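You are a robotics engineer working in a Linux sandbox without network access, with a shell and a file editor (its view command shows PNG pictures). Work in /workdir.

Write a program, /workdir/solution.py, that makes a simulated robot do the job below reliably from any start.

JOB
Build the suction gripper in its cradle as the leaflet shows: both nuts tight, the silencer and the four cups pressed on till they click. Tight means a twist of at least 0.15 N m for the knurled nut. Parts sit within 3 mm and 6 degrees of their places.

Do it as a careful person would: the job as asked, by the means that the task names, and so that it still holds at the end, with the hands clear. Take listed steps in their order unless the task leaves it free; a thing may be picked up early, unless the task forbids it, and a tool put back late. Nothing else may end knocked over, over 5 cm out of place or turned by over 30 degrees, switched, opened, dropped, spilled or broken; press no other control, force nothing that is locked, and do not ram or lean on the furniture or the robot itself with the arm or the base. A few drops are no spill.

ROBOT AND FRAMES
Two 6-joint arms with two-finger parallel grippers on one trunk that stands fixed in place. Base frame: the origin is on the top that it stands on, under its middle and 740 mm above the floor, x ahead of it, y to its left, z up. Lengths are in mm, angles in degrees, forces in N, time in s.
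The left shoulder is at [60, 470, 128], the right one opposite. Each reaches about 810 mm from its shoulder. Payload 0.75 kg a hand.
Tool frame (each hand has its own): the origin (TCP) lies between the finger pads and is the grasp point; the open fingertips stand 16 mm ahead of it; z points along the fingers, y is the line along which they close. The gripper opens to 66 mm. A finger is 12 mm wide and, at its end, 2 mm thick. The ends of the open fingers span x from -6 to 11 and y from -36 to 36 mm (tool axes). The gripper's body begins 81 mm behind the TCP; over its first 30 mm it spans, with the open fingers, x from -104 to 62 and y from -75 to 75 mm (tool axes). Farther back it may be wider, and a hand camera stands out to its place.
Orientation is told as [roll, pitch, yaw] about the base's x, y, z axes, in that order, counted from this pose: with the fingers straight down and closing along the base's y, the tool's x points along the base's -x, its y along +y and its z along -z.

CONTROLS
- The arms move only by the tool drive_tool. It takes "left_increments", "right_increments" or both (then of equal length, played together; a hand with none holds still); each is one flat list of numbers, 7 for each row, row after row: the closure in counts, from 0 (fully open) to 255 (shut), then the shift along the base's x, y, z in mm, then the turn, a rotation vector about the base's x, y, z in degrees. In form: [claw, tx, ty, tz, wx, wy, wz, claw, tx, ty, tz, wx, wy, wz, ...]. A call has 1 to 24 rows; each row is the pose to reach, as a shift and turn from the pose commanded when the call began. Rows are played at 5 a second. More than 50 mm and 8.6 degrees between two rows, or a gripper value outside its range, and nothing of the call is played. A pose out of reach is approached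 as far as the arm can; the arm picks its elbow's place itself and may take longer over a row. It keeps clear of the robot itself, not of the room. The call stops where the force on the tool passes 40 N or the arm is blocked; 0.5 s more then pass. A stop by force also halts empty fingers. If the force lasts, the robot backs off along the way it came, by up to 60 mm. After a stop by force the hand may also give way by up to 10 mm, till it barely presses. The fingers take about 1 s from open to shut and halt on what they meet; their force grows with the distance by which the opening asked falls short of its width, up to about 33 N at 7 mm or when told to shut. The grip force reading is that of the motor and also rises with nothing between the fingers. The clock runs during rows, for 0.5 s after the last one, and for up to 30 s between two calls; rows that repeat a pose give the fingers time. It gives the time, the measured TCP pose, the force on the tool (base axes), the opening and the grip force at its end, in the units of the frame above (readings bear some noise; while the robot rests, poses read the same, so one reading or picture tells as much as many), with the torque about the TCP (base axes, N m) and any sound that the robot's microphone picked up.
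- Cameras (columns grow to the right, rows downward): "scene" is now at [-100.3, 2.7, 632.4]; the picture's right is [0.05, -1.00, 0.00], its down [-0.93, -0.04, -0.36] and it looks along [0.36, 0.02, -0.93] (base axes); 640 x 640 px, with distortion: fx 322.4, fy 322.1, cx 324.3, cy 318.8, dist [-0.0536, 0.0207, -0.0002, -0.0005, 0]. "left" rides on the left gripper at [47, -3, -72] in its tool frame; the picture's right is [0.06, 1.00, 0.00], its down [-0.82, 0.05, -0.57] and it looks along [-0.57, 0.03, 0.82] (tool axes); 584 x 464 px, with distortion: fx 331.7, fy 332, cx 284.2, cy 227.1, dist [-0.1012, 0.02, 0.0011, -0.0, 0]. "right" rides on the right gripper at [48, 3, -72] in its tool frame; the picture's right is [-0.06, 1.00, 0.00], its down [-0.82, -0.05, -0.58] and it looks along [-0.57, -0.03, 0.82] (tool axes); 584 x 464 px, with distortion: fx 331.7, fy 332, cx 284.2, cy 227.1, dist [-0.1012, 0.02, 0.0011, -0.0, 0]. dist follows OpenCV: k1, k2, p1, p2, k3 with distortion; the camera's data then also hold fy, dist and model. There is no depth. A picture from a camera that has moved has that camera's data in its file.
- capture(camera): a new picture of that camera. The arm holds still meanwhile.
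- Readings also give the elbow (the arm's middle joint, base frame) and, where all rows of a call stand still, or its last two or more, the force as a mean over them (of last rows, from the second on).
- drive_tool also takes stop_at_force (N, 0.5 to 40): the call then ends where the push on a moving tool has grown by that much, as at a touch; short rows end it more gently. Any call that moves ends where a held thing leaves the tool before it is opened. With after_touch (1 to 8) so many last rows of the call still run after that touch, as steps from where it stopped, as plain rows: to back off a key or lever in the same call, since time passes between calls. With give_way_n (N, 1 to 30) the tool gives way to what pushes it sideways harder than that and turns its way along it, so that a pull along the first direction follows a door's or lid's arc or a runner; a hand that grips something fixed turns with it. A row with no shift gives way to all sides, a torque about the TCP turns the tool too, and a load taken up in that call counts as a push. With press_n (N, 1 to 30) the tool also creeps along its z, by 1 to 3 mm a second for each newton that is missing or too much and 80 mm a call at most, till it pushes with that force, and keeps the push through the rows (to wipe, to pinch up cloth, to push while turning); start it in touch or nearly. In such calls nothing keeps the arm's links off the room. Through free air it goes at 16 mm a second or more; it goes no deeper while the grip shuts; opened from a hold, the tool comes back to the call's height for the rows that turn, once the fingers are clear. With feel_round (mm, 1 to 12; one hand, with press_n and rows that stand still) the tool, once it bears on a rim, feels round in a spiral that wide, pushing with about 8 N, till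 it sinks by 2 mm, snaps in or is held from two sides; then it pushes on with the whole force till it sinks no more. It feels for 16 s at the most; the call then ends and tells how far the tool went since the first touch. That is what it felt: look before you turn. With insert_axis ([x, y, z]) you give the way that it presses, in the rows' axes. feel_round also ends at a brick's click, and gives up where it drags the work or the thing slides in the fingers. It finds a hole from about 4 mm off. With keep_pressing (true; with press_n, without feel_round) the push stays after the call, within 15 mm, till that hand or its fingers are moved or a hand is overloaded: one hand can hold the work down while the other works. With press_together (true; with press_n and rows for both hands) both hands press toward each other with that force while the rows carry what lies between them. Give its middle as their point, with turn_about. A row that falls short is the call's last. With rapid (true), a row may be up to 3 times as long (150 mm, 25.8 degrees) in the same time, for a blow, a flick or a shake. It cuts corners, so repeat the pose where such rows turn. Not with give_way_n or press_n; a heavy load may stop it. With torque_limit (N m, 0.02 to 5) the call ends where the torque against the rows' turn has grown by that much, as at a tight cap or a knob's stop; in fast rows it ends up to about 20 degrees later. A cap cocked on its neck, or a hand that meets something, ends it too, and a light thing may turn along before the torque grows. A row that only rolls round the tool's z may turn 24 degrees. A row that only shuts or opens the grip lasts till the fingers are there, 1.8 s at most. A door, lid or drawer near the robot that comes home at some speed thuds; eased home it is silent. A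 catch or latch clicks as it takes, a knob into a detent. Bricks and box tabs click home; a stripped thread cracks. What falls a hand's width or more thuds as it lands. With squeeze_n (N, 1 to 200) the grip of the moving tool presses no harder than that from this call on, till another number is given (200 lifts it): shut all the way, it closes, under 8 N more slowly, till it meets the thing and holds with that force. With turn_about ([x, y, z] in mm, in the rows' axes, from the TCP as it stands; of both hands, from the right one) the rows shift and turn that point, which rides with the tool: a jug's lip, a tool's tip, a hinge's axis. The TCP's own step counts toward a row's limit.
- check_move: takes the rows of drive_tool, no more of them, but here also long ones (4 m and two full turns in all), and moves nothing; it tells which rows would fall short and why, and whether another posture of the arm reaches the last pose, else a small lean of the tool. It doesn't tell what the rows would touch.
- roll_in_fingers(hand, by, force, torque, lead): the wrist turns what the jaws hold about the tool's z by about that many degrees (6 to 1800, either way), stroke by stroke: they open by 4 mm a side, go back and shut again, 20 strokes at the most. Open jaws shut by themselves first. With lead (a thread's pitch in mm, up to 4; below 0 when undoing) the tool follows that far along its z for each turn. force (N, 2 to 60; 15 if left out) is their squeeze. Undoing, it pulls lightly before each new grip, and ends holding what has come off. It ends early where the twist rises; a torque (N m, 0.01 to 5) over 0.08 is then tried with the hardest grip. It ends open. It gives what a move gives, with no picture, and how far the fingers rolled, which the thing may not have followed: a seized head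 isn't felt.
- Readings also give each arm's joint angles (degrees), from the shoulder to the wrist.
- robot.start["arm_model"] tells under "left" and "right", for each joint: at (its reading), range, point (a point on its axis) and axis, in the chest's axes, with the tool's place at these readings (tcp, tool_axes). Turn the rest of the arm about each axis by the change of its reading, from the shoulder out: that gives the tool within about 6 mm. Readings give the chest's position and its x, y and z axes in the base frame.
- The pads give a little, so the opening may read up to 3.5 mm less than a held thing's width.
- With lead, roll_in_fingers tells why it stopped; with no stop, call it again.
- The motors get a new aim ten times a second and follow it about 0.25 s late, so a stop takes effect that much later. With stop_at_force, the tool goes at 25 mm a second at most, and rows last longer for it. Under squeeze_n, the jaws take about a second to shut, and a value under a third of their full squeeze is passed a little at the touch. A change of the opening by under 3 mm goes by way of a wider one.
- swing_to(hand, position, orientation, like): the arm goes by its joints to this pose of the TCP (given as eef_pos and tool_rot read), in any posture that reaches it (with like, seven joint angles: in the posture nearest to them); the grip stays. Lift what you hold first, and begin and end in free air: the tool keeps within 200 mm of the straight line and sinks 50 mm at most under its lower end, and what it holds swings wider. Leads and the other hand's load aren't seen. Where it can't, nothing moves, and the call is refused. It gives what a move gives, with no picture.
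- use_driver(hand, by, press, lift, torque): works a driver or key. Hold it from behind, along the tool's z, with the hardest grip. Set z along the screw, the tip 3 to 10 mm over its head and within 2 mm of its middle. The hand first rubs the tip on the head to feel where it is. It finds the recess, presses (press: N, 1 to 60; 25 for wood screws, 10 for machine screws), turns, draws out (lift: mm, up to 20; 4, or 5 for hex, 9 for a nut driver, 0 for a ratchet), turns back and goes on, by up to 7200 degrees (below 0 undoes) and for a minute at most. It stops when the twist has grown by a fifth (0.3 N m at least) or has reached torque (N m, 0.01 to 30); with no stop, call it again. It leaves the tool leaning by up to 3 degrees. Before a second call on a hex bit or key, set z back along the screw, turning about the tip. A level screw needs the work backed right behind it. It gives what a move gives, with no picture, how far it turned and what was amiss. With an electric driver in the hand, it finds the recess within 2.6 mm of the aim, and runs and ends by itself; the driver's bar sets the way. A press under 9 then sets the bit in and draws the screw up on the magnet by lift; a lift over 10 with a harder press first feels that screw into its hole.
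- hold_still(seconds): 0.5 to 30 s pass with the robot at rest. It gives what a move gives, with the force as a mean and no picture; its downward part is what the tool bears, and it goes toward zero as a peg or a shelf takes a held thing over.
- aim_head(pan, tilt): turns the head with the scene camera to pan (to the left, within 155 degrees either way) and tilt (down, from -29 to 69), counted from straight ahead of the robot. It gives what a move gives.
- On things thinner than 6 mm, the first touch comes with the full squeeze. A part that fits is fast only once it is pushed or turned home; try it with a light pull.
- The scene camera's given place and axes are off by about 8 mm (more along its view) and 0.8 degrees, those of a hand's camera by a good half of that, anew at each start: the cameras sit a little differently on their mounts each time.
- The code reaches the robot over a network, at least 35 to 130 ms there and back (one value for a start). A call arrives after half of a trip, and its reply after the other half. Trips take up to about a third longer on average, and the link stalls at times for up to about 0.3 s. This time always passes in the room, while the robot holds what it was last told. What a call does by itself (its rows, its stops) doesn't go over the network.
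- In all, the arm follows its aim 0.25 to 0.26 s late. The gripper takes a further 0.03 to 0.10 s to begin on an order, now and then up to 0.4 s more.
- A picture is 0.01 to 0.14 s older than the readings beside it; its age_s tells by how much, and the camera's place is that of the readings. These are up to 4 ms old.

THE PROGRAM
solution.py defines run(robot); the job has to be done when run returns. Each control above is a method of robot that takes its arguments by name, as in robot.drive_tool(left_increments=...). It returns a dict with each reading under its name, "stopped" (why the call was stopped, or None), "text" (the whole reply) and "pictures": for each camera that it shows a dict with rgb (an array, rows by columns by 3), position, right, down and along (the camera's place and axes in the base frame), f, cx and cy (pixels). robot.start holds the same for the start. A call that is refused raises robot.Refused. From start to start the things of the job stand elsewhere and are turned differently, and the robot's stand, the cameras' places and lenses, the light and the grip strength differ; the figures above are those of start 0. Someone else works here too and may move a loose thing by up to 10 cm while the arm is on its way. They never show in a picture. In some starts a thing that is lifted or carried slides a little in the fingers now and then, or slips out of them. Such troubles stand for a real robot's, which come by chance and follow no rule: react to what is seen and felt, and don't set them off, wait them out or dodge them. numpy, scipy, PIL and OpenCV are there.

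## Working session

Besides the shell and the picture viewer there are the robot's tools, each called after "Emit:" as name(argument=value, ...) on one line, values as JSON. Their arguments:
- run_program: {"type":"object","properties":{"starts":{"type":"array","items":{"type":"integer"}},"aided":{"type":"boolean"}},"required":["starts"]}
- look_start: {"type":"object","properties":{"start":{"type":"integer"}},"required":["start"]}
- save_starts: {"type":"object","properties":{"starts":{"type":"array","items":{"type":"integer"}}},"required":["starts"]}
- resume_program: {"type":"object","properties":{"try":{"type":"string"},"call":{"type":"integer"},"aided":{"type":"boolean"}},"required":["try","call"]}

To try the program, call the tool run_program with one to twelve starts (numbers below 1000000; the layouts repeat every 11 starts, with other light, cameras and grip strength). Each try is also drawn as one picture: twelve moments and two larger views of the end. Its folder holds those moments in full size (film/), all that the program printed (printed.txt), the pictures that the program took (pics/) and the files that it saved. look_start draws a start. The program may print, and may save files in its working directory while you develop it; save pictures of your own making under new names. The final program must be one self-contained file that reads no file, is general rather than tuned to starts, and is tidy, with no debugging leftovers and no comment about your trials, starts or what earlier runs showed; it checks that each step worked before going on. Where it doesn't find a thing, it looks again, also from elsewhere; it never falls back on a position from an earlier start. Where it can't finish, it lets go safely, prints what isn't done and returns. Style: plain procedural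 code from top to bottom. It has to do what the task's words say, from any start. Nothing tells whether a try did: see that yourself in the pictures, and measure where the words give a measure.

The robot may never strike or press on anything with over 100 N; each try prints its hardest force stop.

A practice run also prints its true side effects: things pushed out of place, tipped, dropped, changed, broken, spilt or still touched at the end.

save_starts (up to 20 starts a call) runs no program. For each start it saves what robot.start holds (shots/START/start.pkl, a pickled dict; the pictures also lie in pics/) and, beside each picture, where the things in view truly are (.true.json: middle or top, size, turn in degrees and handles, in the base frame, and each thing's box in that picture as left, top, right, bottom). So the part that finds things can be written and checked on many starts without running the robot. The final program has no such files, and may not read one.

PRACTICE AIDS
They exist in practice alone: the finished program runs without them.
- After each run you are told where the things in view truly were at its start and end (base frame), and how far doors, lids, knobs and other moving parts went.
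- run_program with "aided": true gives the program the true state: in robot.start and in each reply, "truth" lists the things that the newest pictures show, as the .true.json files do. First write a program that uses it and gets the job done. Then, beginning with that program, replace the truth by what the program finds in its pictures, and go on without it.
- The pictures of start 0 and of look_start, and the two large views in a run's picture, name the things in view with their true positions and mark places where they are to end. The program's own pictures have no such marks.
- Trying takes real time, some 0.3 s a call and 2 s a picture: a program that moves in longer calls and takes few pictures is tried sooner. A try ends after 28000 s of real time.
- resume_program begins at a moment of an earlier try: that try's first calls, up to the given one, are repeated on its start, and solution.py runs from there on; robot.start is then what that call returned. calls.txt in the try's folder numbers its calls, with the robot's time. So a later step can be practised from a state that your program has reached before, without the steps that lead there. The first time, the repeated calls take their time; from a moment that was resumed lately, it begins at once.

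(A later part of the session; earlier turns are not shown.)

Emit:
run_program(starts=[2,3,4,8], aided=true)

```text
start 2: the program crashed; ended at 0 s after 0 calls; force stops 0; side effects: none; picture: runs/021_start2/film.png
truly, at the start (base frame, mm): gripper body middle [235.0, -185.0, 27.0], turned 74.0 degrees; retaining plate middle [-1.0, -172.0, 19.0], turned 73.0 degrees; cup stem middle [207.0, 196.0, 30.0], turned 82.0 degrees; cup stem middle [214.0, 241.0, 30.0], turned 82.0 degrees; cup stem middle [220.0, 285.0, 30.0], turned 82.0 degrees; cup stem middle [226.0, 330.0, 30.0], turned 82.0 degrees; suction cup middle [110.0, 205.0, 20.0], turned 85.0 degrees; suction cup middle [114.0, 252.0, 20.0], turned 85.0 degrees; suction cup middle [118.0, 300.0, 20.0], turned 85.0 degrees; suction cup middle [123.0, 348.0, 20.0], turned 85.0 degrees; knurled nut middle [28.0, 131.0, 10.0], turned 102.0 degrees; knurled nut middle [-67.0, 175.0, 10.0], turned 52.0 degrees; exhaust silencer middle [8.0, 240.0, 15.0], turned 77.0 degrees; stem holder middle [217.0, 263.0, 8.0], turned 82.0 degrees; cup holder middle [116.0, 276.0, 7.0], turned 85.0 degrees
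truly, at the end (base frame, mm): gripper body middle [235.0, -185.0, 27.0], turned 74.0 degrees; retaining plate middle [-1.0, -172.0, 19.0], turned 73.0 degrees; cup stem middle [207.0, 196.0, 30.0], turned 82.0 degrees; cup stem middle [214.0, 241.0, 30.0], turned 82.0 degrees; cup stem middle [220.0, 285.0, 30.0], turned 82.0 degrees; cup stem middle [226.0, 330.0, 30.0], turned 82.0 degrees; suction cup middle [110.0, 205.0, 20.0], turned 85.0 degrees; suction cup middle [114.0, 252.0, 20.0], turned 85.0 degrees; suction cup middle [118.0, 300.0, 20.0], turned 85.0 degrees; suction cup middle [123.0, 348.0, 20.0], turned 85.0 degrees; knurled nut middle [28.0, 131.0, 10.0], turned 102.0 degrees; knurled nut middle [-67.0, 175.0, 10.0], turned 52.0 degrees; exhaust silencer middle [8.0, 240.0, 15.0], turned 77.0 degrees; stem holder middle [217.0, 263.0, 8.0], turned 82.0 degrees; cup holder middle [116.0, 276.0, 7.0], turned 85.0 degrees
Traceback (most recent call last):
  File "solution.py", line 244, in <module>
    SHAPES = {kind: turned_shape(kind) for kind in PROFILES}
                    ~~~~~~~~~~~~^^^^^^
  File "solution.py", line 182, in turned_shape
    edges += [ring(0, 0, 19.5, 3.3, DARK), ring(0, 0, 0, -3.3, DARK)]
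                                           ~~~~^^^^^^^^^^^^^^^^^^^^^
  File "solution.py", line 142, in ring
    angles = np.linspace(0, 2 * np.pi, count or int(8 + 3 * radius), endpoint=False)
ValueError: Number of samples, -1, must be non-negative.

start 3: the program crashed; ended at 0 s after 0 calls; force stops 0; side effects: none; picture: runs/021_start3/film.png
truly, at the start (base frame, mm): gripper body middle [71.0, 280.0, 27.0], turned -85.0 degrees; retaining plate middle [152.0, 256.0, 19.0], turned -96.0 degrees; cup stem middle [41.0, -160.0, 30.0], turned -117.0 degrees; cup stem middle [20.0, -200.0, 30.0], turned -117.0 degrees; cup stem middle [0.0, -240.0, 30.0], turned -117.0 degrees; cup stem middle [-21.0, -280.0, 30.0], turned -117.0 degrees; suction cup middle [119.0, -150.0, 20.0], turned -90.0 degrees; suction cup middle [119.0, -198.0, 20.0], turned -90.0 degrees; suction cup middle [120.0, -246.0, 20.0], turned -90.0 degrees; suction cup middle [120.0, -294.0, 20.0], turned -90.0 degrees; knurled nut middle [184.0, -126.0, 10.0], turned -94.0 degrees; knurled nut middle [101.0, -98.0, 10.0], turned -82.0 degrees; exhaust silencer middle [231.0, -284.0, 15.0], turned -113.0 degrees; black antistatic tote middle [500.0, 480.0, 28.0], turned -92.0 degrees; price list book middle [500.0, -370.0, 8.0], turned -96.0 degrees; black antistatic tote middle [500.0, -740.0, 28.0], turned -86.0 degrees
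truly, at the end (base frame, mm): gripper body middle [71.0, 280.0, 27.0], turned -85.0 degrees; retaining plate middle [152.0, 256.0, 19.0], turned -96.0 degrees; cup stem middle [41.0, -160.0, 30.0], turned -117.0 degrees; cup stem middle [20.0, -200.0, 30.0], turned -117.0 degrees; cup stem middle [0.0, -240.0, 30.0], turned -117.0 degrees; cup stem middle [-21.0, -280.0, 30.0], turned -117.0 degrees; suction cup middle [119.0, -150.0, 20.0], turned -90.0 degrees; suction cup middle [119.0, -198.0, 20.0], turned -90.0 degrees; suction cup middle [120.0, -246.0, 20.0], turned -90.0 degrees; suction cup middle [120.0, -294.0, 20.0], turned -90.0 degrees; knurled nut middle [184.0, -126.0, 10.0], turned -94.0 degrees; knurled nut middle [101.0, -98.0, 10.0], turned -82.0 degrees; exhaust silencer middle [231.0, -284.0, 15.0], turned -113.0 degrees; black antistatic tote middle [500.0, 480.0, 28.0], turned -92.0 degrees; price list book middle [500.0, -370.0, 8.0], turned -96.0 degrees; black antistatic tote middle [500.0, -740.0, 28.0], turned -86.0 degrees
Traceback (most recent call last):
  File "solution.py", line 244, in <module>
    SHAPES = {kind: turned_shape(kind) for kind in PROFILES}
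                    ~~~~~~~~~~~~^^^^^^
  File "solution.py", line 182, in turned_shape
    edges += [ring(0, 0, 19.5, 3.3, DARK), ring(0, 0, 0, -3.3, DARK)]
                                           ~~~~^^^^^^^^^^^^^^^^^^^^^
  File "solution.py", line 142, in ring
    angles = np.linspace(0, 2 * np.pi, count or int(8 + 3 * radius), endpoint=False)
ValueError: Number of samples, -1, must be non-negative.

start 4: the program crashed; ended at 0 s after 0 calls; force stops 0; side effects: none; picture: runs/021_start4/film.png
truly, at the start (base frame, mm): gripper body middle [12.0, 159.0, 27.0], turned -64.0 degrees; retaining plate middle [189.0, 214.0, 19.0], turned -94.0 degrees; cup stem middle [31.0, -178.0, 30.0], turned -84.0 degrees; cup stem middle [36.0, -222.0, 30.0], turned -84.0 degrees; cup stem middle [41.0, -267.0, 30.0], turned -84.0 degrees; cup stem middle [45.0, -312.0, 30.0], turned -84.0 degrees; suction cup middle [127.0, -219.0, 20.0], turned -91.0 degrees; suction cup middle [127.0, -267.0, 20.0], turned -91.0 degrees; suction cup middle [126.0, -315.0, 20.0], turned -91.0 degrees; suction cup middle [125.0, -363.0, 20.0], turned -91.0 degrees; knurled nut middle [207.0, -212.0, 10.0], turned -88.0 degrees; knurled nut middle [310.0, -284.0, 10.0], turned -61.0 degrees; exhaust silencer middle [240.0, -340.0, 15.0], turned -63.0 degrees; price list book middle [500.0, -470.0, 8.0], turned -96.0 degrees; black antistatic tote middle [500.0, 380.0, 28.0], turned -92.0 degrees; cup holder middle [126.0, -291.0, 7.0], turned -91.0 degrees
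truly, at the end (base frame, mm): gripper body middle [12.0, 159.0, 27.0], turned -64.0 degrees; retaining plate middle [189.0, 214.0, 19.0], turned -94.0 degrees; cup stem middle [31.0, -178.0, 30.0], turned -84.0 degrees; cup stem middle [36.0, -222.0, 30.0], turned -84.0 degrees; cup stem middle [41.0, -267.0, 30.0], turned -84.0 degrees; cup stem middle [45.0, -312.0, 30.0], turned -84.0 degrees; suction cup middle [127.0, -219.0, 20.0], turned -91.0 degrees; suction cup middle [127.0, -267.0, 20.0], turned -91.0 degrees; suction cup middle [126.0, -315.0, 20.0], turned -91.0 degrees; suction cup middle [125.0, -363.0, 20.0], turned -91.0 degrees; knurled nut middle [207.0, -212.0, 10.0], turned -88.0 degrees; knurled nut middle [310.0, -284.0, 10.0], turned -61.0 degrees; exhaust silencer middle [240.0, -340.0, 15.0], turned -63.0 degrees; price list book middle [500.0, -470.0, 8.0], turned -96.0 degrees; black antistatic tote middle [500.0, 380.0, 28.0], turned -92.0 degrees; cup holder middle [126.0, -291.0, 7.0], turned -91.0 degrees
Traceback (most recent call last):
  File "solution.py", line 244, in <module>
    SHAPES = {kind: turned_shape(kind) for kind in PROFILES}
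                    ~~~~~~~~~~~~^^^^^^
  File "solution.py", line 182, in turned_shape
    edges += [ring(0, 0, 19.5, 3.3, DARK), ring(0, 0, 0, -3.3, DARK)]
                                           ~~~~^^^^^^^^^^^^^^^^^^^^^
  File "solution.py", line 142, in ring
    angles = np.linspace(0, 2 * np.pi, count or int(8 + 3 * radius), endpoint=False)
ValueError: Number of samples, -1, must be non-negative.

start 8: the program crashed; ended at 0 s after 0 calls; force stops 0; side effects: none; picture: runs/021_start8/film.png
truly, at the start (base frame, mm): gripper body middle [45.0, 241.0, 27.0], turned -93.0 degrees; retaining plate middle [188.0, 322.0, 19.0], turned -95.0 degrees; cup stem middle [43.0, -165.0, 30.0], turned -110.0 degrees; cup stem middle [27.0, -208.0, 30.0], turned -110.0 degrees; cup stem middle [12.0, -250.0, 30.0], turned -110.0 degrees; cup stem middle [-3.0, -292.0, 30.0], turned -110.0 degrees; suction cup middle [108.0, -134.0, 20.0], turned -85.0 degrees; suction cup middle [112.0, -182.0, 20.0], turned -85.0 degrees; suction cup middle [116.0, -230.0, 20.0], turned -85.0 degrees; suction cup middle [120.0, -278.0, 20.0], turned -85.0 degrees; knurled nut middle [230.0, -53.0, 10.0], turned -115.0 degrees; knurled nut middle [176.0, -191.0, 10.0], turned -99.0 degrees; exhaust silencer middle [293.0, -175.0, 15.0], turned -126.0 degrees; leaflet middle [451.0, 93.0, 133.0], turned -105.0 degrees; cup holder middle [114.0, -206.0, 7.0], turned -85.0 degrees; stem holder middle [20.0, -229.0, 8.0], turned -110.0 degrees
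truly, at the end (base frame, mm): gripper body middle [45.0, 241.0, 27.0], turned -93.0 degrees; retaining plate middle [188.0, 322.0, 19.0], turned -95.0 degrees; cup stem middle [43.0, -165.0, 30.0], turned -110.0 degrees; cup stem middle [27.0, -208.0, 30.0], turned -110.0 degrees; cup stem middle [12.0, -250.0, 30.0], turned -110.0 degrees; cup stem middle [-3.0, -292.0, 30.0], turned -110.0 degrees; suction cup middle [108.0, -134.0, 20.0], turned -85.0 degrees; suction cup middle [112.0, -182.0, 20.0], turned -85.0 degrees; suction cup middle [116.0, -230.0, 20.0], turned -85.0 degrees; suction cup middle [120.0, -278.0, 20.0], turned -85.0 degrees; knurled nut middle [230.0, -53.0, 10.0], turned -115.0 degrees; knurled nut middle [176.0, -191.0, 10.0], turned -99.0 degrees; exhaust silencer middle [293.0, -175.0, 15.0], turned -126.0 degrees; leaflet middle [451.0, 93.0, 133.0], turned -105.0 degrees; cup holder middle [114.0, -206.0, 7.0], turned -85.0 degrees; stem holder middle [20.0, -229.0, 8.0], turned -110.0 degrees
Traceback (most recent call last):
  File "solution.py", line 244, in <module>
    SHAPES = {kind: turned_shape(kind) for kind in PROFILES}
                    ~~~~~~~~~~~~^^^^^^
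  File "solution.py", line 182, in turned_shape
    edges += [ring(0, 0, 19.5, 3.3, DARK), ring(0, 0, 0, -3.3, DARK)]
                                           ~~~~^^^^^^^^^^^^^^^^^^^^^
  File "solution.py", line 142, in ring
    angles = np.linspace(0, 2 * np.pi, count or int(8 + 3 * radius), endpoint=False)
ValueError: Number of samples, -1, must be non-negative.
```

```bash
cd /workdir && ls && wc -l src/*.py && cat dev/mk.sh && cat src/10_base.py src/20_shapes.py
```

```text
dev
pics
runs
shots
solution.py
src
start0
tmp
  109 src/10_base.py
  153 src/20_shapes.py
  165 src/30_belief.py
  161 src/40_scene.py
   55 src/45_survey.py
  174 src/50_look.py
  218 src/60_move.py
  555 src/70_task.py
 1590 total
#!/bin/bash
cd /workdir; cat src/*.py $@ dev/wrap.py > solution.py; python3 -c "import solution"
"""Builds the suction gripper in its cradle, in the order of the leaflet.

The scene camera finds the parts roughly. The hand cameras then fit edge models of the parts, and one
Kalman filter learns from those fits both where the parts are and how the arms' readings are off.
Lengths are in mm, angles in degrees, poses are 4 x 4 matrices in the base frame.
"""
from itertools import combinations, product
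from types import SimpleNamespace

import cv2
import numpy as np
from scipy import ndimage
from scipy.spatial import ConvexHull
from scipy.spatial.transform import Rotation

inverse = np.linalg.inv
norm = np.linalg.norm


class Trouble(Exception):
    """A step did not work out."""


# ---------------------------------------------------------------- geometry

FINGERS_DOWN = np.diag([-1.0, 1.0, -1.0])


def turn(vector):
    return cv2.Rodrigues(np.radians(np.array(vector, float)))[0]


def pose(position=(0, 0, 0), axes=np.eye(3)):
    result = np.eye(4)
    result[:3, :3] = axes
    result[:3, 3] = position
    return result


def twist(six):
    return pose(six[:3], turn(six[3:]))


def level(x, y, z, yaw):
    return twist([x, y, z, 0, 0, yaw])


def hand_down(x, y, z, yaw):
    return level(x, y, z, yaw) @ pose(axes=FINGERS_DOWN)


def apply(frame, points):
    return np.asarray(points, float) @ frame[:3, :3].T + frame[:3, 3]


def difference(goal, start):
    """Shift and rotation vector, in the base's axes, that lead from start to goal."""
    rotation = Rotation.from_matrix(goal[:3, :3] @ start[:3, :3].T)
    return np.r_[goal[:3, 3] - start[:3, 3], rotation.as_rotvec(degrees=True)]


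def heading(vector):
    return np.degrees(np.arctan2(vector[1], vector[0]))


def yaw_of(frame):
    return heading(frame[:, 1]) - 90


def tilt_of(frame):
    return np.degrees(np.arccos(np.clip(frame[2, 2], -1, 1)))


def wrap(angle, period=360):
    return (angle + period / 2) % period - period / 2


def steps(reach, step):
    count = int(reach / step)
    return np.arange(-count, count + 1) * step


# ---------------------------------------------------------------- cameras

def camera_pose(picture):
    axes = np.column_stack([picture["right"], picture["down"], picture["along"]])
    return pose(picture["position"], Rotation.from_matrix(axes).as_matrix())


def project(picture, points):
    """Pixels of points that are given in the camera's frame."""
    depth = np.maximum(points[..., 2], 1.0)
    x, y = points[..., 0] / depth, points[..., 1] / depth
    k1, k2, p1, p2, k3 = picture.get("dist", np.zeros(5))
    r2 = np.minimum(x * x + y * y, 3.0)
    radial = 1 + r2 * (k1 + r2 * (k2 + r2 * k3))
    u = x * radial + 2 * p1 * x * y + p2 * (r2 + 2 * x * x)
    v = y * radial + p1 * (r2 + 2 * y * y) + 2 * p2 * x * y
    return np.stack([u * picture["f"] + picture["cx"], v * picture.get("fy", picture["f"]) + picture["cy"]], -1)


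def sample(image, pixels, border=cv2.BORDER_REPLICATE):
    return cv2.remap(image, np.clip(pixels, -9999, 9999).astype(np.float32), None, cv2.INTER_LINEAR, borderMode=border)


def blur(image, sigma):
    return cv2.GaussianBlur(image.astype(np.float32), (0, 0), sigma)


# ---------------------------------------------------------------- shapes of the things

# A shape is a set of convex solids, which hide what lies behind them, and a set of edge samples.
# An edge sample is a row: point (3), tangent (3), cue, and whether it counts only as part of the outline.
# The cue tells what the picture has more of on the tangent's left.
DARK, LIGHT, EITHER, BLUE, RED, BRASS = range(6)

# Round parts: (radius, height) from the foot up.
PROFILES = {
    "stem": [(6.5, 0), (7, 0.5), (7, 8.8), (7, 9), (5, 9), (5, 37), (4.2, 40), (3, 40), (3, 45), (2.3, 47)],
    "cup": [(8, 0), (8, 9.7), (11, 13.4), (7.7, 17.5), (12.5, 23.5), (12.5, 23.9)],
    "nut": [(7.5, 0), (7.5, 10.2), (11.8, 10.2), (11.8, 19.2), (11.1, 20)],
    "silencer": [(9, 0), (9, 6), (8, 6), (8, 28.7), (6.8, 30)],
}
CUES = {"stem": BRASS, "cup": RED, "nut": DARK, "silencer": EITHER}
BORES = [(x, y) for x in (-68, 68) for y in (-17.5, 17.5)]
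STUDS = [(-30, 0), (30, 0)]
PLATE_HOLES = [(x, y, 5.55) for x, y in BORES] + [(x, y, 3.62) for x, y in STUDS] + [(0, 0, 6.26)]
BODY_UNDERSIDE, BODY_TOP, BORE_DEPTH, STUD_TOP, NIPPLE_TOP = 24.0, 40.0, 9.0, 52.5, 55.0
PLATE_THICKNESS = 6.0
# How much of a part its holder or its seat hides.
SUNK = {"stem": BORE_DEPTH - 0.25}
CRADLE_BED, CRADLE_RIM = 36.0, 44.0
FINGERTIP = 16.0


def edge_rows(points, tangents, cue, outline):
    count = len(points)
    return np.column_stack([points, np.broadcast_to(tangents, (count, 3)), np.full(count, cue), np.full(count, outline)])


def ring(x, y, z, radius, cue, outline=False, count=None):
    angles = np.linspace(0, 2 * np.pi, count or int(8 + 3 * radius), endpoint=False)
    c, s = np.cos(angles), np.sin(angles)
    return edge_rows(np.column_stack([x + radius * c, y + radius * s, z + 0 * c]), np.column_stack([-s, c, 0 * c]), cue, outline)


def line(start, end, cue, outline=False, spacing=4.0):
    span = np.subtract(end, start)
    count = max(1, round(norm(span) / spacing))
    return edge_rows(start + (np.arange(count)[:, None] + 0.5) / count * span, span / norm(span), cue, outline)


def rectangle(xs, ys, z, cue, outline=False):
    corners = [(xs[0], ys[0], z), (xs[1], ys[0], z), (xs[1], ys[1], z), (xs[0], ys[1], z)]
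    return np.vstack([line(corners[i - 1], corners[i], cue, outline) for i in range(4)])


def solid(corners):
    corners = np.array(corners, float)
    centre = (corners.min(0) + corners.max(0)) / 2
    return SimpleNamespace(faces=np.unique(ConvexHull(corners).equations.round(5), axis=0), corners=corners,
                           centre=centre, radius=norm(corners - centre, axis=1).max())


def block(xs, ys, zs):
    return solid(list(product(xs, ys, zs)))


def turned_solids(x, y, profile):
    return [solid(np.vstack([ring(x, y, z, radius, DARK, count=20)[:, :3] for radius, z in ends]))
            for ends in zip(profile, profile[1:]) if ends[1][1] - ends[0][1] > 0.1]


def make_shape(solids, edges, profile=(), cue=EITHER):
    return SimpleNamespace(solids=solids, edges=np.vstack(edges), profile=profile, cue=cue)


def turned_shape(kind):
    profile, cue = PROFILES[kind], CUES[kind]
    edges = [ring(0, 0, z, radius, cue, outline=True) for radius, z in profile]
    if kind == "nut":
        edges += [ring(0, 0, 19.5, 3.3, DARK), ring(0, 0, 0, -3.3, DARK)]
    if kind == "silencer":
        edges[1:3] = ring(0, 0, 6, 9, LIGHT), ring(0, 0, 28.8, 8, LIGHT)
    return make_shape(turned_solids(0, 0, profile), edges, profile, cue)


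def flanks(shape, eye):
    """The edge samples along which the sight from the eye grazes a round part."""
    found = []
    for (r0, z0), (r1, z1) in zip(shape.profile, shape.profile[1:]):
        cosine = (r0 + (r1 - r0) / max(z1 - z0, 1) * (eye[2] - z0)) / max(norm(eye[:2]), 1e-6)
        if z1 - z0 > 1.5 and abs(cosine) < 1:
            for angle in np.arctan2(eye[1], eye[0]) + np.arccos(cosine) * np.array([-1, 1]):
                c, s = np.cos(angle), np.sin(angle)
                found.append(line((r0 * c, r0 * s, z0), (r1 * c, r1 * s, z1), shape.cue, True, 2.0))
    return found


def body_shape():
    solids = [block((-80, 80), (-27, 27), (BODY_UNDERSIDE, BODY_TOP))]
    solids += turned_solids(0, 0, [(30, 0), (30, BODY_UNDERSIDE)])
    solids += turned_solids(0, 0, [(5.6, BODY_TOP), (5.6, BODY_TOP + 6), (4, BODY_TOP + 6), (4, NIPPLE_TOP)])
    for x, y in STUDS:
        solids += turned_solids(x, y, [(3, BODY_TOP), (3, STUD_TOP)])
    edges = [rectangle((-79.75, 79.75), (-26.8, 26.8), BODY_TOP, BLUE)]
    return make_shape(solids, edges + [ring(x, y, BODY_TOP, 7.25, DARK) for x, y in BORES])


def plate_shape():
    edges = [rectangle((-79.75, 79.75), (-26.8, 26.8), PLATE_THICKNESS, EITHER)]
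    edges += [ring(x, y, PLATE_THICKNESS, radius, DARK) for x, y, radius in PLATE_HOLES]
    return make_shape([block((-80, 80), (-27, 27), (0, PLATE_THICKNESS))], edges)


def cradle_shape():
    solids = [block((-99.4, 99.4), (-44.8, 44.8), (0, 7.3))]
    edges = [rectangle((-99.4, 99.4), (-44.8, 44.8), z, DARK, outline=True) for z in (0, 7.3)]
    for xs in ((58, 89.9), (-89.9, -58)):
        solids.append(block(xs, (-35.9, 35.9), (7.3, CRADLE_RIM)))
        edges.append(rectangle(xs, (-35.9, 35.9), CRADLE_RIM, DARK, outline=True))
    return make_shape(solids, edges + [ring(x, y, 11.8, 4, LIGHT, count=12) for x in (-30, 30) for y in (-37.1, 37.1)])


def holder_shape():
    return make_shape([block((-89, 89), (-21, 21), (0, 14))], [rectangle((-89, 89), (-21, 21), 14, DARK)])


def finger_shape(opening):
    solids, edges = [], []
    for side in (-1, 1):
        def at(x, y, z):
            return x, side * (y + opening / 2), z

        solids.append(solid([at(x, y, FINGERTIP) for x in (-1, 8.8) for y in (0, 1.9)]
                            + [at(x, y, -55) for x in (-26.8, 22.9) for y in (7.1, 33.6)]))
        solids.append(solid([at(x, y, z) for x in (-20, 23) for y in (6, 60) for z in (-60, -33)]))
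        for start, end in (((8, -0.07, 16), (1, -0.07, 16)), ((-2.52, 0.29, 12), (-21.32, 5.61, -40)),
                           ((14.9, 15.68, -15), (9.54, 3.57, 12))):
            edges.append(line(*(at(*start), at(*end))[::side], DARK, spacing=1.6))
    return make_shape(solids, edges)


SHAPES = {kind: turned_shape(kind) for kind in PROFILES}
SHAPES.update(body=body_shape(), plate=plate_shape(), cradle=cradle_shape(), holder=holder_shape())


def crossed(solids, eye, points, margin=0.0, beyond=1.0):
    """Whether the sight from the eye to each point meets a solid; beyond > 1 carries it on past the point."""
    rays = points - eye
    met = np.zeros(len(points), bool)
    for body in solids:
        near = norm(np.cross(rays, body.centre - eye), axis=1) < (body.radius + 2) * norm(rays, axis=1)
        room = margin - body.faces[:, :3] @ eye - body.faces[:, 3]
        rate = rays[near] @ body.faces[:, :3].T
        rate[abs(rate) < 1e-9] = 1e-9
        enter = np.where(rate < 0, room / rate, 0).max(1, initial=0)
        leave = np.where(rate > 0, room / rate, beyond).min(1, initial=beyond)
        met[near] |= enter < leave
    return met
```

```bash
cd /workdir && cat src/70_task.py | head -520
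```

```text
# ---------------------------------------------------------------- picking a part up

# For each part, in heights over its foot: its top, the fingertips, and the width that they meet; then, in heights
# over its seat: where it begins to slide on, and where the hand lets go. The fingers reach well down each part, in
# case it slides; for the plate that means letting it run down the stems the last bit.
PARTS = {"body": (55, 25.5, 54, 8, 0), "stem": (47, 15, 10, 9, 0), "plate": (6, -10, 54, 31, 13),
         "nut": (20, 3.5, 24, 8, 6), "silencer": (30, 9, 16, 8, 0), "cup": (24, 9, 24, 7.5, 0)}
PARTS = {kind: SimpleNamespace(**dict(zip(("height", "tips", "width", "mouth", "release"), sizes))) for kind, sizes in PARTS.items()}
TIP_MIDDLE = 3.9
UPRIGHT_REACH = 520.0


def reach_to(arm, at):
    return norm(at[:2, 3] - arm.shoulder[:2])


def arm_for(job, at):
    return min(job.arms, key=lambda arm: reach_to(arm, at))


def make_place(kind, carrier, seat):
    return SimpleNamespace(kind=kind, carrier=carrier, seat=seat, part=None, done=False)


def seat_of(job, place):
    return where(job, place.carrier) @ place.seat


def tips_at(x, y, z, yaw, lean):
    """The tool's pose with its fingertips at a point, leaning toward its camera's side."""
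    return hand_down(x, y, z, yaw) @ twist([0, 0, 0, 0, -lean, 0]) @ pose((-TIP_MIDDLE, 0, -FINGERTIP))


def tools_for(arm, kind, at, hold):
    """The poses of the tool that has a part at that pose; the hold is the tool's pose in the part's frame."""
    easy = wrap(easy_yaw(arm, at) - yaw_of(at @ hold))
    spins = easy + steps(135, 15) if kind in PROFILES else [180 * round(easy / 180)]
    return [at @ level(0, 0, 0, spin) @ hold for spin in spins]


def choose_grip(job, arm, thing, place):
    """The tool's pose, in the part's frame, in which the arm can both pick it up and reach its seat with it."""
    part, at, seat = PARTS[thing.kind], where(job, thing), seat_of(job, place)
    ground = 0 if thing.carrier is None else seat[2, 3]
    for lean in (22, 32) if max(reach_to(arm, seat), reach_to(arm, at)) > UPRIGHT_REACH else (0, -15, 22):
        hold = tips_at(0, 0, max(part.tips, ground + 1.5 - at[2, 3]), 0, lean)
        if roomiest(job, arm, tools_for(arm, thing.kind, seat, hold), FULL_OPENING, thing) is not None:
            tool = roomiest(job, arm, tools_for(arm, thing.kind, at, hold), part.width + 14, thing)
            if tool is not None:
                return inverse(at) @ tool
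    raise Trouble(f"no grip on the {thing.kind} is in reach")


def hover(job, arm, at, height, swing, ahead=30):
    """Bring the open, upright hand to where its camera looks down on a spot from one side."""
    arm.claw, height = claw_for(FULL_OPENING), max(height, clear_height(job, arm))
    yaws = easy_yaw(arm, at) + arm.sign * (swing + np.array([0, 25, -25, 50, -50, 75, -75]))
    tools = [within_reach(arm, hand_down(*at[:2, 3], height, yaw) @ pose((ahead, 0, 0))) for yaw in yaws]
    travel(job, arm, max(tools, key=lambda tool: min(room_for_hand(job, tool, FULL_OPENING, None), 8)))


def expect(job, arm, thing):
    """Make sure of a thing by a close look, or else strike it off."""
    if not look(job, arm, arm, thing)[1]:
        job.misses.append(where(job, thing)[:2, 3])
        lose_track(job, thing.kind)
        raise Trouble(f"the {thing.kind} is not where it was seen")


def study(job, arm, thing):
    """Look at a long thing from several sides, which also shows how the arm's readings are off."""
    for height, swing, ahead in ((170, 10, 55), (150, 60, 40), (150, -15, 50)):
        hover(job, arm, where(job, thing), height, swing, ahead)
        expect(job, arm, thing)
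    arm.studied = True


def has_hold(arm, kind):
    return abs(arm.opening - PARTS[kind].width + 1) < 3.5


def check_held(job, arm, *others):
    """Look at the part in the fingers, in which it may have slid, and tell whether the picture shows any of the others."""
    if not has_hold(arm, arm.held.kind):
        raise Trouble(f"the {arm.held.kind} is not held as it should be")
    return any(look(job, arm, arm.held, *others)[1:])


def grasp(job, arm, thing, grip):
    """Lower the open fingers round a part, shut them and lift it."""
    height = PARTS[thing.kind].height
    glide(job, arm, where(job, thing) @ grip, 8)
    settle(job, arm, joints_for(job, arm, where(job, thing) @ grip), [0.7, 0.7, 0.7, 0.6, 0.6, 1])
    look(job, arm, thing)
    before = where(job, thing)
    set_fingers(job, arm, 0)
    if not has_hold(arm, thing.kind):
        lose_track(job, thing.kind)
        raise Trouble(f"the fingers missed the {thing.kind}")
    # The pads centre the part and square it up.
    tool = where(job, arm)
    local = inverse(tool) @ before
    middle = apply(local, (0, 0, height / 2))
    pitch = np.degrees(np.arctan2(-local[0, 2], -local[2, 2]))
    pivot = tool @ twist([middle[0], 0, middle[2], 0, pitch, 0]) @ pose(axes=FINGERS_DOWN)
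    believe(job, thing, pivot @ pose((0, 0, -height / 2)), [0.5, 0.4, 0.5, 0.7, 2, thing.kind not in PROFILES], arm, pivot)
    arm.held, thing.sunk, thing.origin = thing, 0, before
    glide(job, arm, raised(tool, 14), 3)
    glide(job, arm, raised(tool, 50))
    check_held(job, arm)


def fetch(job, arm, thing, place):
    part = PARTS[thing.kind]
    arm.claw = claw_for(FULL_OPENING)
    for move, distance in ((travel, 65), (glide, 0)):
        grip = choose_grip(job, arm, thing, place)
        move(job, arm, raised(where(job, thing) @ grip, part.height - part.tips + 10) @ pose((0, 0, -distance)))
        expect(job, arm, thing)
        arm.claw = claw_for(part.width + 14)
    grasp(job, arm, thing, grip)


# ---------------------------------------------------------------- setting a part on its seat

SNAPPING = ("silencer", "cup")
TIGHT_READING = 0.3


def landmarks(job, place):
    """The things by which a hand camera can tell where a seat is."""
    if place.carrier is None:
        return []
    plates = fitted(job, "plate")
    return plates if plates and place.carrier.kind == "body" else plates + [place.carrier]


def tool_for_seat(job, arm, place, height):
    """The pose of the tool that brings the held part that high over its seat with the least turn."""
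    at, now = seat_of(job, place), where(job, arm.held)
    spin = wrap(yaw_of(now) - yaw_of(at))
    spin = spin if place.kind in PROFILES else 180 * round(spin / 180)
    return at @ level(0, 0, height, spin) @ inverse(now) @ where(job, arm)


def height_over(job, thing, place):
    return (inverse(seat_of(job, place)) @ where(job, thing))[2, 3]


def carry(job, arm, place):
    part, hold = PARTS[place.kind], inverse(where(job, arm.held)) @ where(job, arm)
    tool = roomiest(job, arm, tools_for(arm, place.kind, seat_of(job, place), hold), part.width + 10, arm.held)
    if tool is None:
        raise Trouble(f"the seat of the {place.kind} is out of reach")
    travel(job, arm, within_reach(arm, raised(tool, part.mouth + 24)))
    check_held(job, arm, *landmarks(job, place))


def enter(job, arm, place):
    """Line the held part up just over its seat's mouth and lower it in, by the shoulder alone so that it keeps its line."""
    thing, part = arm.held, PARTS[place.kind]
    for height in (11, 3.5, 3.5, 3.5):
        goal = tool_for_seat(job, arm, place, part.mouth)
        mouth = joints_for(job, arm, goal)
        foot = (inverse(where(job, arm)) @ where(job, thing))[:3, 3]
        up = np.eye(6)[1] / jacobian(arm, mouth, foot)[2, 1]
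        if height_over(job, thing, place) - part.mouth > height + 3:
            follow(job, arm, straight_path(arm, arm.joints, mouth + height * up, 4))
        if height < 5:
            settle(job, arm, mouth + height * up, [0.35, 0.35, 1.2, 0.8, 0.8, 3 if thing.kind in PROFILES else 0.3], foot)
            check_held(job, arm)
            if norm(difference(tool_for_seat(job, arm, place, part.mouth), goal)[:2]) < 0.4:
                break
    way = height_over(job, thing, place) - part.mouth + 5
    follow(job, arm, np.linspace(arm.joints, arm.joints - way * up, 8), free=False)


def has_caught(job, arm):
    """Whether the held nut's thread has caught, so that a light nudge to the side doesn't move the hand."""
    start = arm.joints
    nudge = 4 * np.eye(6)[0] / norm(jacobian(arm, start)[:3, 0])
    follow(job, arm, np.linspace(start, start + nudge, 3), free=False)
    share = (arm.joints - start)[0] / nudge[0]
    play(job, arm, [start] * 2)
    return share < 0.55


def push_home(job, arm, place):
    """Push the held part down, a little harder each time, and tell whether it has gone home."""
    release = PARTS[place.kind].release
    goal = tool_for_seat(job, arm, place, release)
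    if height_over(job, arm.held, place) > release + 1:
        glide(job, arm, raised(goal, -2), 2, free=False)
    for beyond in range(6, 30, 4):
        if place.kind in SNAPPING:
            if "snap" in job.heard or "click" in job.heard:
                return True
        elif height_over(job, arm.held, place) < release + 1.2:
            return place.kind != "nut" or has_caught(job, arm)
        if arm.force[2] > (22 if place.kind in SNAPPING else 10):
            break
        play(job, arm, [joints_for(job, arm, raised(goal, -beyond))] * 3)
    return False


def insert(job, arm, place):
    job.heard = ""
    for _ in range(3):
        enter(job, arm, place)
        if push_home(job, arm, place):
            return
        relax(job, arm)
        check_held(job, arm)
        if push_home(job, arm, place):
            return
        relax(job, arm)
        glide(job, arm, within_reach(arm, tool_for_seat(job, arm, place, PARTS[place.kind].mouth + 24)), 6)
        add_doubt(job, arm.held.slot, [0.5, 0.1, 1, 0.2, 3, 0])
        check_held(job, arm, *landmarks(job, place))
    raise Trouble(f"the {place.kind} does not go home")


def back_off(job, arm):
    glide(job, arm, within_reach(arm, raised(where(job, arm), 45)), 10)


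def let_go(job, arm):
    opening, arm.held = PARTS[arm.held.kind].width + 10, None
    relax(job, arm)
    set_fingers(job, arm, opening)
    back_off(job, arm)


def believe_seated(job, thing, place, height=0.0):
    doubts = [0.4, 0.4, 0.5, 0.5, 0.5, 0 if thing.kind in PROFILES else 0.3]
    believe(job, thing, raised(seat_of(job, place), height), doubts, place.carrier)
    place.part, thing.fitted, thing.sunk = thing, True, SUNK.get(thing.kind, 0)


def tighten(job, arm):
    """Turn the gripped nut on in small steps and tell whether the twist came to show that it is tight."""
    for yaw in wrap(yaw_of(forward(arm, arm.aim))) - np.arange(3, 50, 3):
        roll_to(job, arm, yaw)
        if arm.twist >= TIGHT_READING:
            return True
    return False


def screw_down(job, arm, place):
    """Run the nut down stroke by stroke till it is snug, then grip it anew and tighten it."""
    def grip(yaw):
        return hand_down(*apply(seat_of(job, place), (0, 0, FINGERTIP + 8)), yaw)

    easy = easy_yaw(arm, seat_of(job, place))
    arm.claw = claw_for(PARTS["nut"].width + 12)
    travel(job, arm, raised(grip(easy), 40))
    if not look(job, arm, arm, *landmarks(job, place), place.part)[-1]:
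        inspect(job, arm, place)
        raise Trouble("the nut doesn't show well on its stud")
    roll_freely(job, arm, -140)
    roll_freely(job, arm, 140)
    glide(job, arm, grip(yaw_of(where(job, arm))), 8)
    snug = False
    for _ in range(20):
        settle(job, arm, joints_for(job, arm, grip(yaw_of(where(job, arm)))), [0.7, 0.7, 1.5, 1, 1, 3])
        set_fingers(job, arm, 0, squeeze_n=200 if snug else 20)
        if not has_hold(arm, "nut"):
            raise Trouble("the fingers missed the nut on its stud")
        if snug:
            tight, snug = tighten(job, arm), False
            relax(job, arm)
        else:
            tight, snug = False, roll_to(job, arm, -140, torque_limit=0.1)
            job.mean[place.part.slot[2]] -= np.clip(height_over(job, place.part, place), 0, 0.6)
            add_doubt(job, place.part.slot, [0, 0, 0.4, 0, 0, 0])
        set_fingers(job, arm, PARTS["nut"].width + 12, squeeze_n=200)
        if tight:
            back_off(job, arm)
            return
        roll_freely(job, arm, easy + 20 if snug else 140)
    raise Trouble("the nut does not come tight")


def inspect(job, arm, place):
    """Make sure by looking that a part is down on its seat. If it is gone, or merely lies there, it is loose again."""
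    thing = place.part
    for swing, doubts in ((0, [0, 0, 2.5, 0, 0, 0]), (50, [1.5, 1.5, 5, 4, 4, 1])):
        hover(job, arm, seat_of(job, place), 125, swing)
        add_doubt(job, thing.slot, doubts)
        seen = look(job, arm, *(mark for mark in landmarks(job, place) if mark is not thing), thing)[-1]
        if seen and height_over(job, thing, place) < 2:
            believe_seated(job, thing, place)
            look(job, arm, thing)
            return
    place.done = False
    if not seen or thing.kind not in ("nut", *SNAPPING):
        place.part, thing.fitted = None, False
    if not seen:
        lose_track(job, thing.kind)
    raise Trouble(f"the {thing.kind} is not down on its seat")


# ---------------------------------------------------------------- when a part has strayed or fallen

LYING_TILTS = {"stem": 94, "cup": 75, "nut": 63, "silencer": 91}
WAIST = 18.0


def scout(job, arm, kind):
    """Look for things of a kind with a hand camera, from high over that arm's half of the bench."""
    hover(job, arm, pose((130, 160 * arm.sign, 0)), 280, 0, 100)
    eye = eye_pose(job, arm)
    picture = dict(take_view(job, arm).picture, right=eye[:3, 0], down=eye[:3, 1], along=eye[:3, 2], position=eye[:3, 3])
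    add_sightings(job, kind, find_things(job, picture)[0])


def search(job, kind):
    """The loose things of a kind. If none is known, look from one place after another till one shows."""
    for viewpoint in (0, 40, -40, *job.arms, 0):
        if any(misses_near(job, where(job, thing)[:, 3]) < 2 for thing in loose(job, kind)):
            break
        for thing in loose(job, kind):
            forget(job, thing)
        park(job)
        if isinstance(viewpoint, int):
            survey(job, viewpoint)
        else:
            scout(job, viewpoint, kind)
    if not loose(job, kind):
        raise Trouble(f"no loose {kind} is to be seen")
    return loose(job, kind)


def rest_poses(thing):
    """The poses, about its pivot, in which a part can rest on the bare bench: upright, upside down or on its side."""
    turns = [(0, 0)]
    if thing.kind in PROFILES:
        turns += [(180, 0)] + [(LYING_TILTS[thing.kind], yaw) for yaw in range(0, 360, 20)]
    rests = [level(0, 0, 0, yaw) @ twist([0, 0, 0, 0, tilt, 0]) @ pose((0, 0, -PARTS[thing.kind].height / 2)) for tilt, yaw in turns]
    return [raised(rest, -heights(thing, thing.pivot @ rest).min()) for rest in rests]


def examine(job, arm, thing):
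    """Find out, by looks from two sides, whether a part stands as it was laid out or how else it has come to rest."""
    guesses = [(thing.from_pivot, thing.sunk)] + [(rest, 0) for rest in rest_poses(thing)]
    merits = 0.05 * np.eye(len(guesses))[0]
    add_doubt(job, thing.slot, [6, 6, 0, 0, 0, 7])
    for swing in (-35, 35):
        hover(job, arm, thing.pivot, 100, swing)
        view = take_view(job, arm)
        for index, guess in enumerate(guesses):
            thing.from_pivot, thing.sunk = guess
            merits[index] += best_fit(job, view, thing).merit
    thing.from_pivot, thing.sunk = guesses[merits.argmax()]
    note("EXAMINE", merits.argmax(), merits)
    expect(job, arm, thing)


def clear_spots(job, arm):
    """Spots of bare bench where the hand can lean both ways, well away from the camera's post and from all things known."""
    taken = np.vstack([apply(where(job, thing), thing.shape.edges[:, :3]) for thing in job.things if thing is not arm.held])
    spots = [pose((*spot, 0)) for spot in job.clear_spots if norm(taken[:, :2] - spot, axis=1).min() > 35 and norm(spot) > 150]
    return sorted(spots, key=lambda spot: abs(reach_to(arm, spot) - 380))[:30]


def lay_down(job, arm, lean):
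    """Put the held round part on a clear spot of the bench, with the hand at that lean."""
    thing = arm.held
    tools = [tips_at(*spot[:2, 3], 10, easy_yaw(arm, spot) + swing, lean) for spot in clear_spots(job, arm)
             for swing in (-75, -45, 45, 75)]
    tool = roomiest(job, arm, tools, PARTS[thing.kind].width + 14, thing)
    if tool is None:
        raise Trouble(f"there is no room to put the {thing.kind} down")
    travel(job, arm, raised(tool, 50))
    check_held(job, arm)
    for height, pace in ((6, 8), (0.5, 2), (0, 2)):
        tool = raised(tool, where(job, arm)[2, 3] - tool[2, 3] + height - heights(thing, where(job, thing)).min())
        glide(job, arm, tool, pace, free=height > 1)
    middle = apply(where(job, thing), (0, 0, PARTS[thing.kind].height / 2))
    believe(job, thing, pose((*middle[:2], 0)), [2, 2, 0.15, 0.1, 0.1, 0])
    job.upset.add(thing.kind)
    let_go(job, arm)


def turn_over(job, arm, thing):
    """Give a fallen part a quarter turn toward upright: take it leaning one way and put it down leaning the other.

    Where the hand can't lean, it only moves the part to a better spot.
    """
    opening = PARTS[thing.kind].width + 12

    def grips(lean):
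        at = where(job, thing)
        x, y, z = apply(at, (0, 0, WAIST))
        advance = (max(z, 9) - 2 - 5 * np.sin(np.radians(lean))) / np.cos(np.radians(lean))
        yaws = easy_yaw(arm, at) + steps(90, 15) if tilt_of(at) > 135 else [heading(-at[:, 2])]
        return [tips_at(x, y, max(z, 9), yaw, lean) @ pose((0, 0, advance)) for yaw in yaws]

    angle = min(tilt_of(where(job, thing)), 86)
    for lean, lean_after, room in ((0.56 * angle, -0.44 * angle, 3), (0, 0, -2)):
        tool = roomiest(job, arm, [tool for tool in grips(lean) if room_for_hand(job, tool, opening, thing) > room], opening, thing)
        if tool is not None:
            arm.claw = claw_for(opening)
            travel(job, arm, raised(tool, 35))
            expect(job, arm, thing)
            tool = min(grips(lean), key=lambda better: norm(difference(better, tool)))
            grasp(job, arm, thing, inverse(where(job, thing)) @ tool)
            lay_down(job, arm, lean_after)
            return
    raise Trouble(f"the fingers can't get at the fallen {thing.kind}")


def stand_up(job, arm, thing):
    for _ in range(5):
        examine(job, arm, thing)
        if tilt_of(where(job, thing)) < 20:
            return
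        turn_over(job, arm, thing)
    raise Trouble(f"the {thing.kind} does not stay upright")


def put_back(job, arm):
    """Set the held part down: a round one on the bare bench, a long one where it came from."""
    thing = arm.held
    if thing.kind in PROFILES:
        axis = (inverse(where(job, arm)) @ where(job, thing))[:3, 2]
        lay_down(job, arm, np.clip(np.degrees(np.arctan2(-axis[0], -axis[2])), -38, 48))
        return
    place = make_place(thing.kind, None, thing.origin)
    carry(job, arm, place)
    glide(job, arm, tool_for_seat(job, arm, place, 0), 3, free=False)
    believe(job, thing, thing.origin, [2, 2, 0.5, 0.5, 0.5, 2])
    let_go(job, arm)


def clear_hands(job):
    """Take the hands off the work, put down what they hold, and move them out of the way."""
    for arm in job.arms:
        if arm.held and not has_hold(arm, arm.held.kind):
            lose_track(job, arm.held.kind)
            arm.held = None
        if where(job, arm)[2, 3] < 145:
            relax(job, arm)
            if not arm.held:
                set_fingers(job, arm, max(arm.opening + 12, 30), squeeze_n=200)
            back_off(job, arm)
        if arm.held:
            put_back(job, arm)
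    park(job)


# ---------------------------------------------------------------- the whole job

# The leaflet's steps: the kind of part, the kind of thing that carries it, and the seats of its foot on that.
STEPS = [("body", "cradle", [(0, 0, CRADLE_BED - BODY_UNDERSIDE)]),
         ("stem", "body", [(x, y, BODY_TOP - BORE_DEPTH) for x, y in BORES]),
         ("plate", "body", [(0, 0, BODY_TOP)]),
         ("nut", "body", [(x, y, BODY_TOP + PLATE_THICKNESS) for x, y in STUDS]),
         ("silencer", "body", [(0, 0, BODY_TOP + PLATE_THICKNESS + 1)]),
         ("cup", "stem", [(0, 0, 39.4)])]
# For each attempt at a step, the turn of the wrist that it favours.
SWINGS = (0, 0, 45, -45, 90, -90, 0)


def call_up(job, at, place):
    """The arm nearest to a spot, with the other one out of its way and its readings checked against the work."""
    arm = arm_for(job, at)
    park(job, but=arm)
    if not arm.studied:
        study(job, arm, landmarks(job, place)[0])
    return arm


def find_cradle(job):
    park(job)
    for arm in job.arms:
        look(job, arm, arm)
    body = search(job, "body")[0]
    arm = arm_for(job, where(job, body))
    study(job, arm, body)
    cradle = search(job, "cradle")[0]
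    study(job, arm, cradle)
    cradle.fitted = True


def fit_part(job, places):
    """Fill one of these places, the farthest first, and give the arm that did it."""
    place, arm = next((place for place in places if place.part), None), None
    if place is None:
        things = search(job, places[0].kind)
        arm = call_up(job, where(job, things[0]), places[0])
        thing = max((thing for thing in things if arm_for(job, where(job, thing)) is arm or thing is things[0]),
                    key=lambda thing: reach_to(arm, where(job, thing)))
        place = max(places, key=lambda place: reach_to(arm, seat_of(job, place)))
        if thing.kind in job.upset and thing.carrier is None:
            stand_up(job, arm, thing)
        fetch(job, arm, thing, place)
        carry(job, arm, place)
        insert(job, arm, place)
        believe_seated(job, thing, place, PARTS["nut"].release if thing.kind == "nut" else 0)
        let_go(job, arm)
    if arm is None or place.kind == "nut" and reach_to(arm, seat_of(job, place)) > UPRIGHT_REACH:
        arm = call_up(job, seat_of(job, place), place)
    if place.kind == "nut":
        screw_down(job, arm, place)
    inspect(job, arm, place)
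    place.done = True
    return arm


def do_step(job, kind, carrier_kind, seats):
    """Fit all parts of a kind, and at last look again at those that a later one may have upset."""
    if not any(place.kind == kind for place in job.places):
        job.places += [make_place(kind, carrier, pose(seat)) for carrier in fitted(job, carrier_kind) for seat in seats]
    places = [place for place in job.places if place.kind == kind]
    while unfinished := [place for place in places if not place.done]:
        arm = fit_part(job, unfinished)
        for place in places:
            if len(unfinished) == 1 and place is not unfinished[0]:
                inspect(job, arm, place)
```

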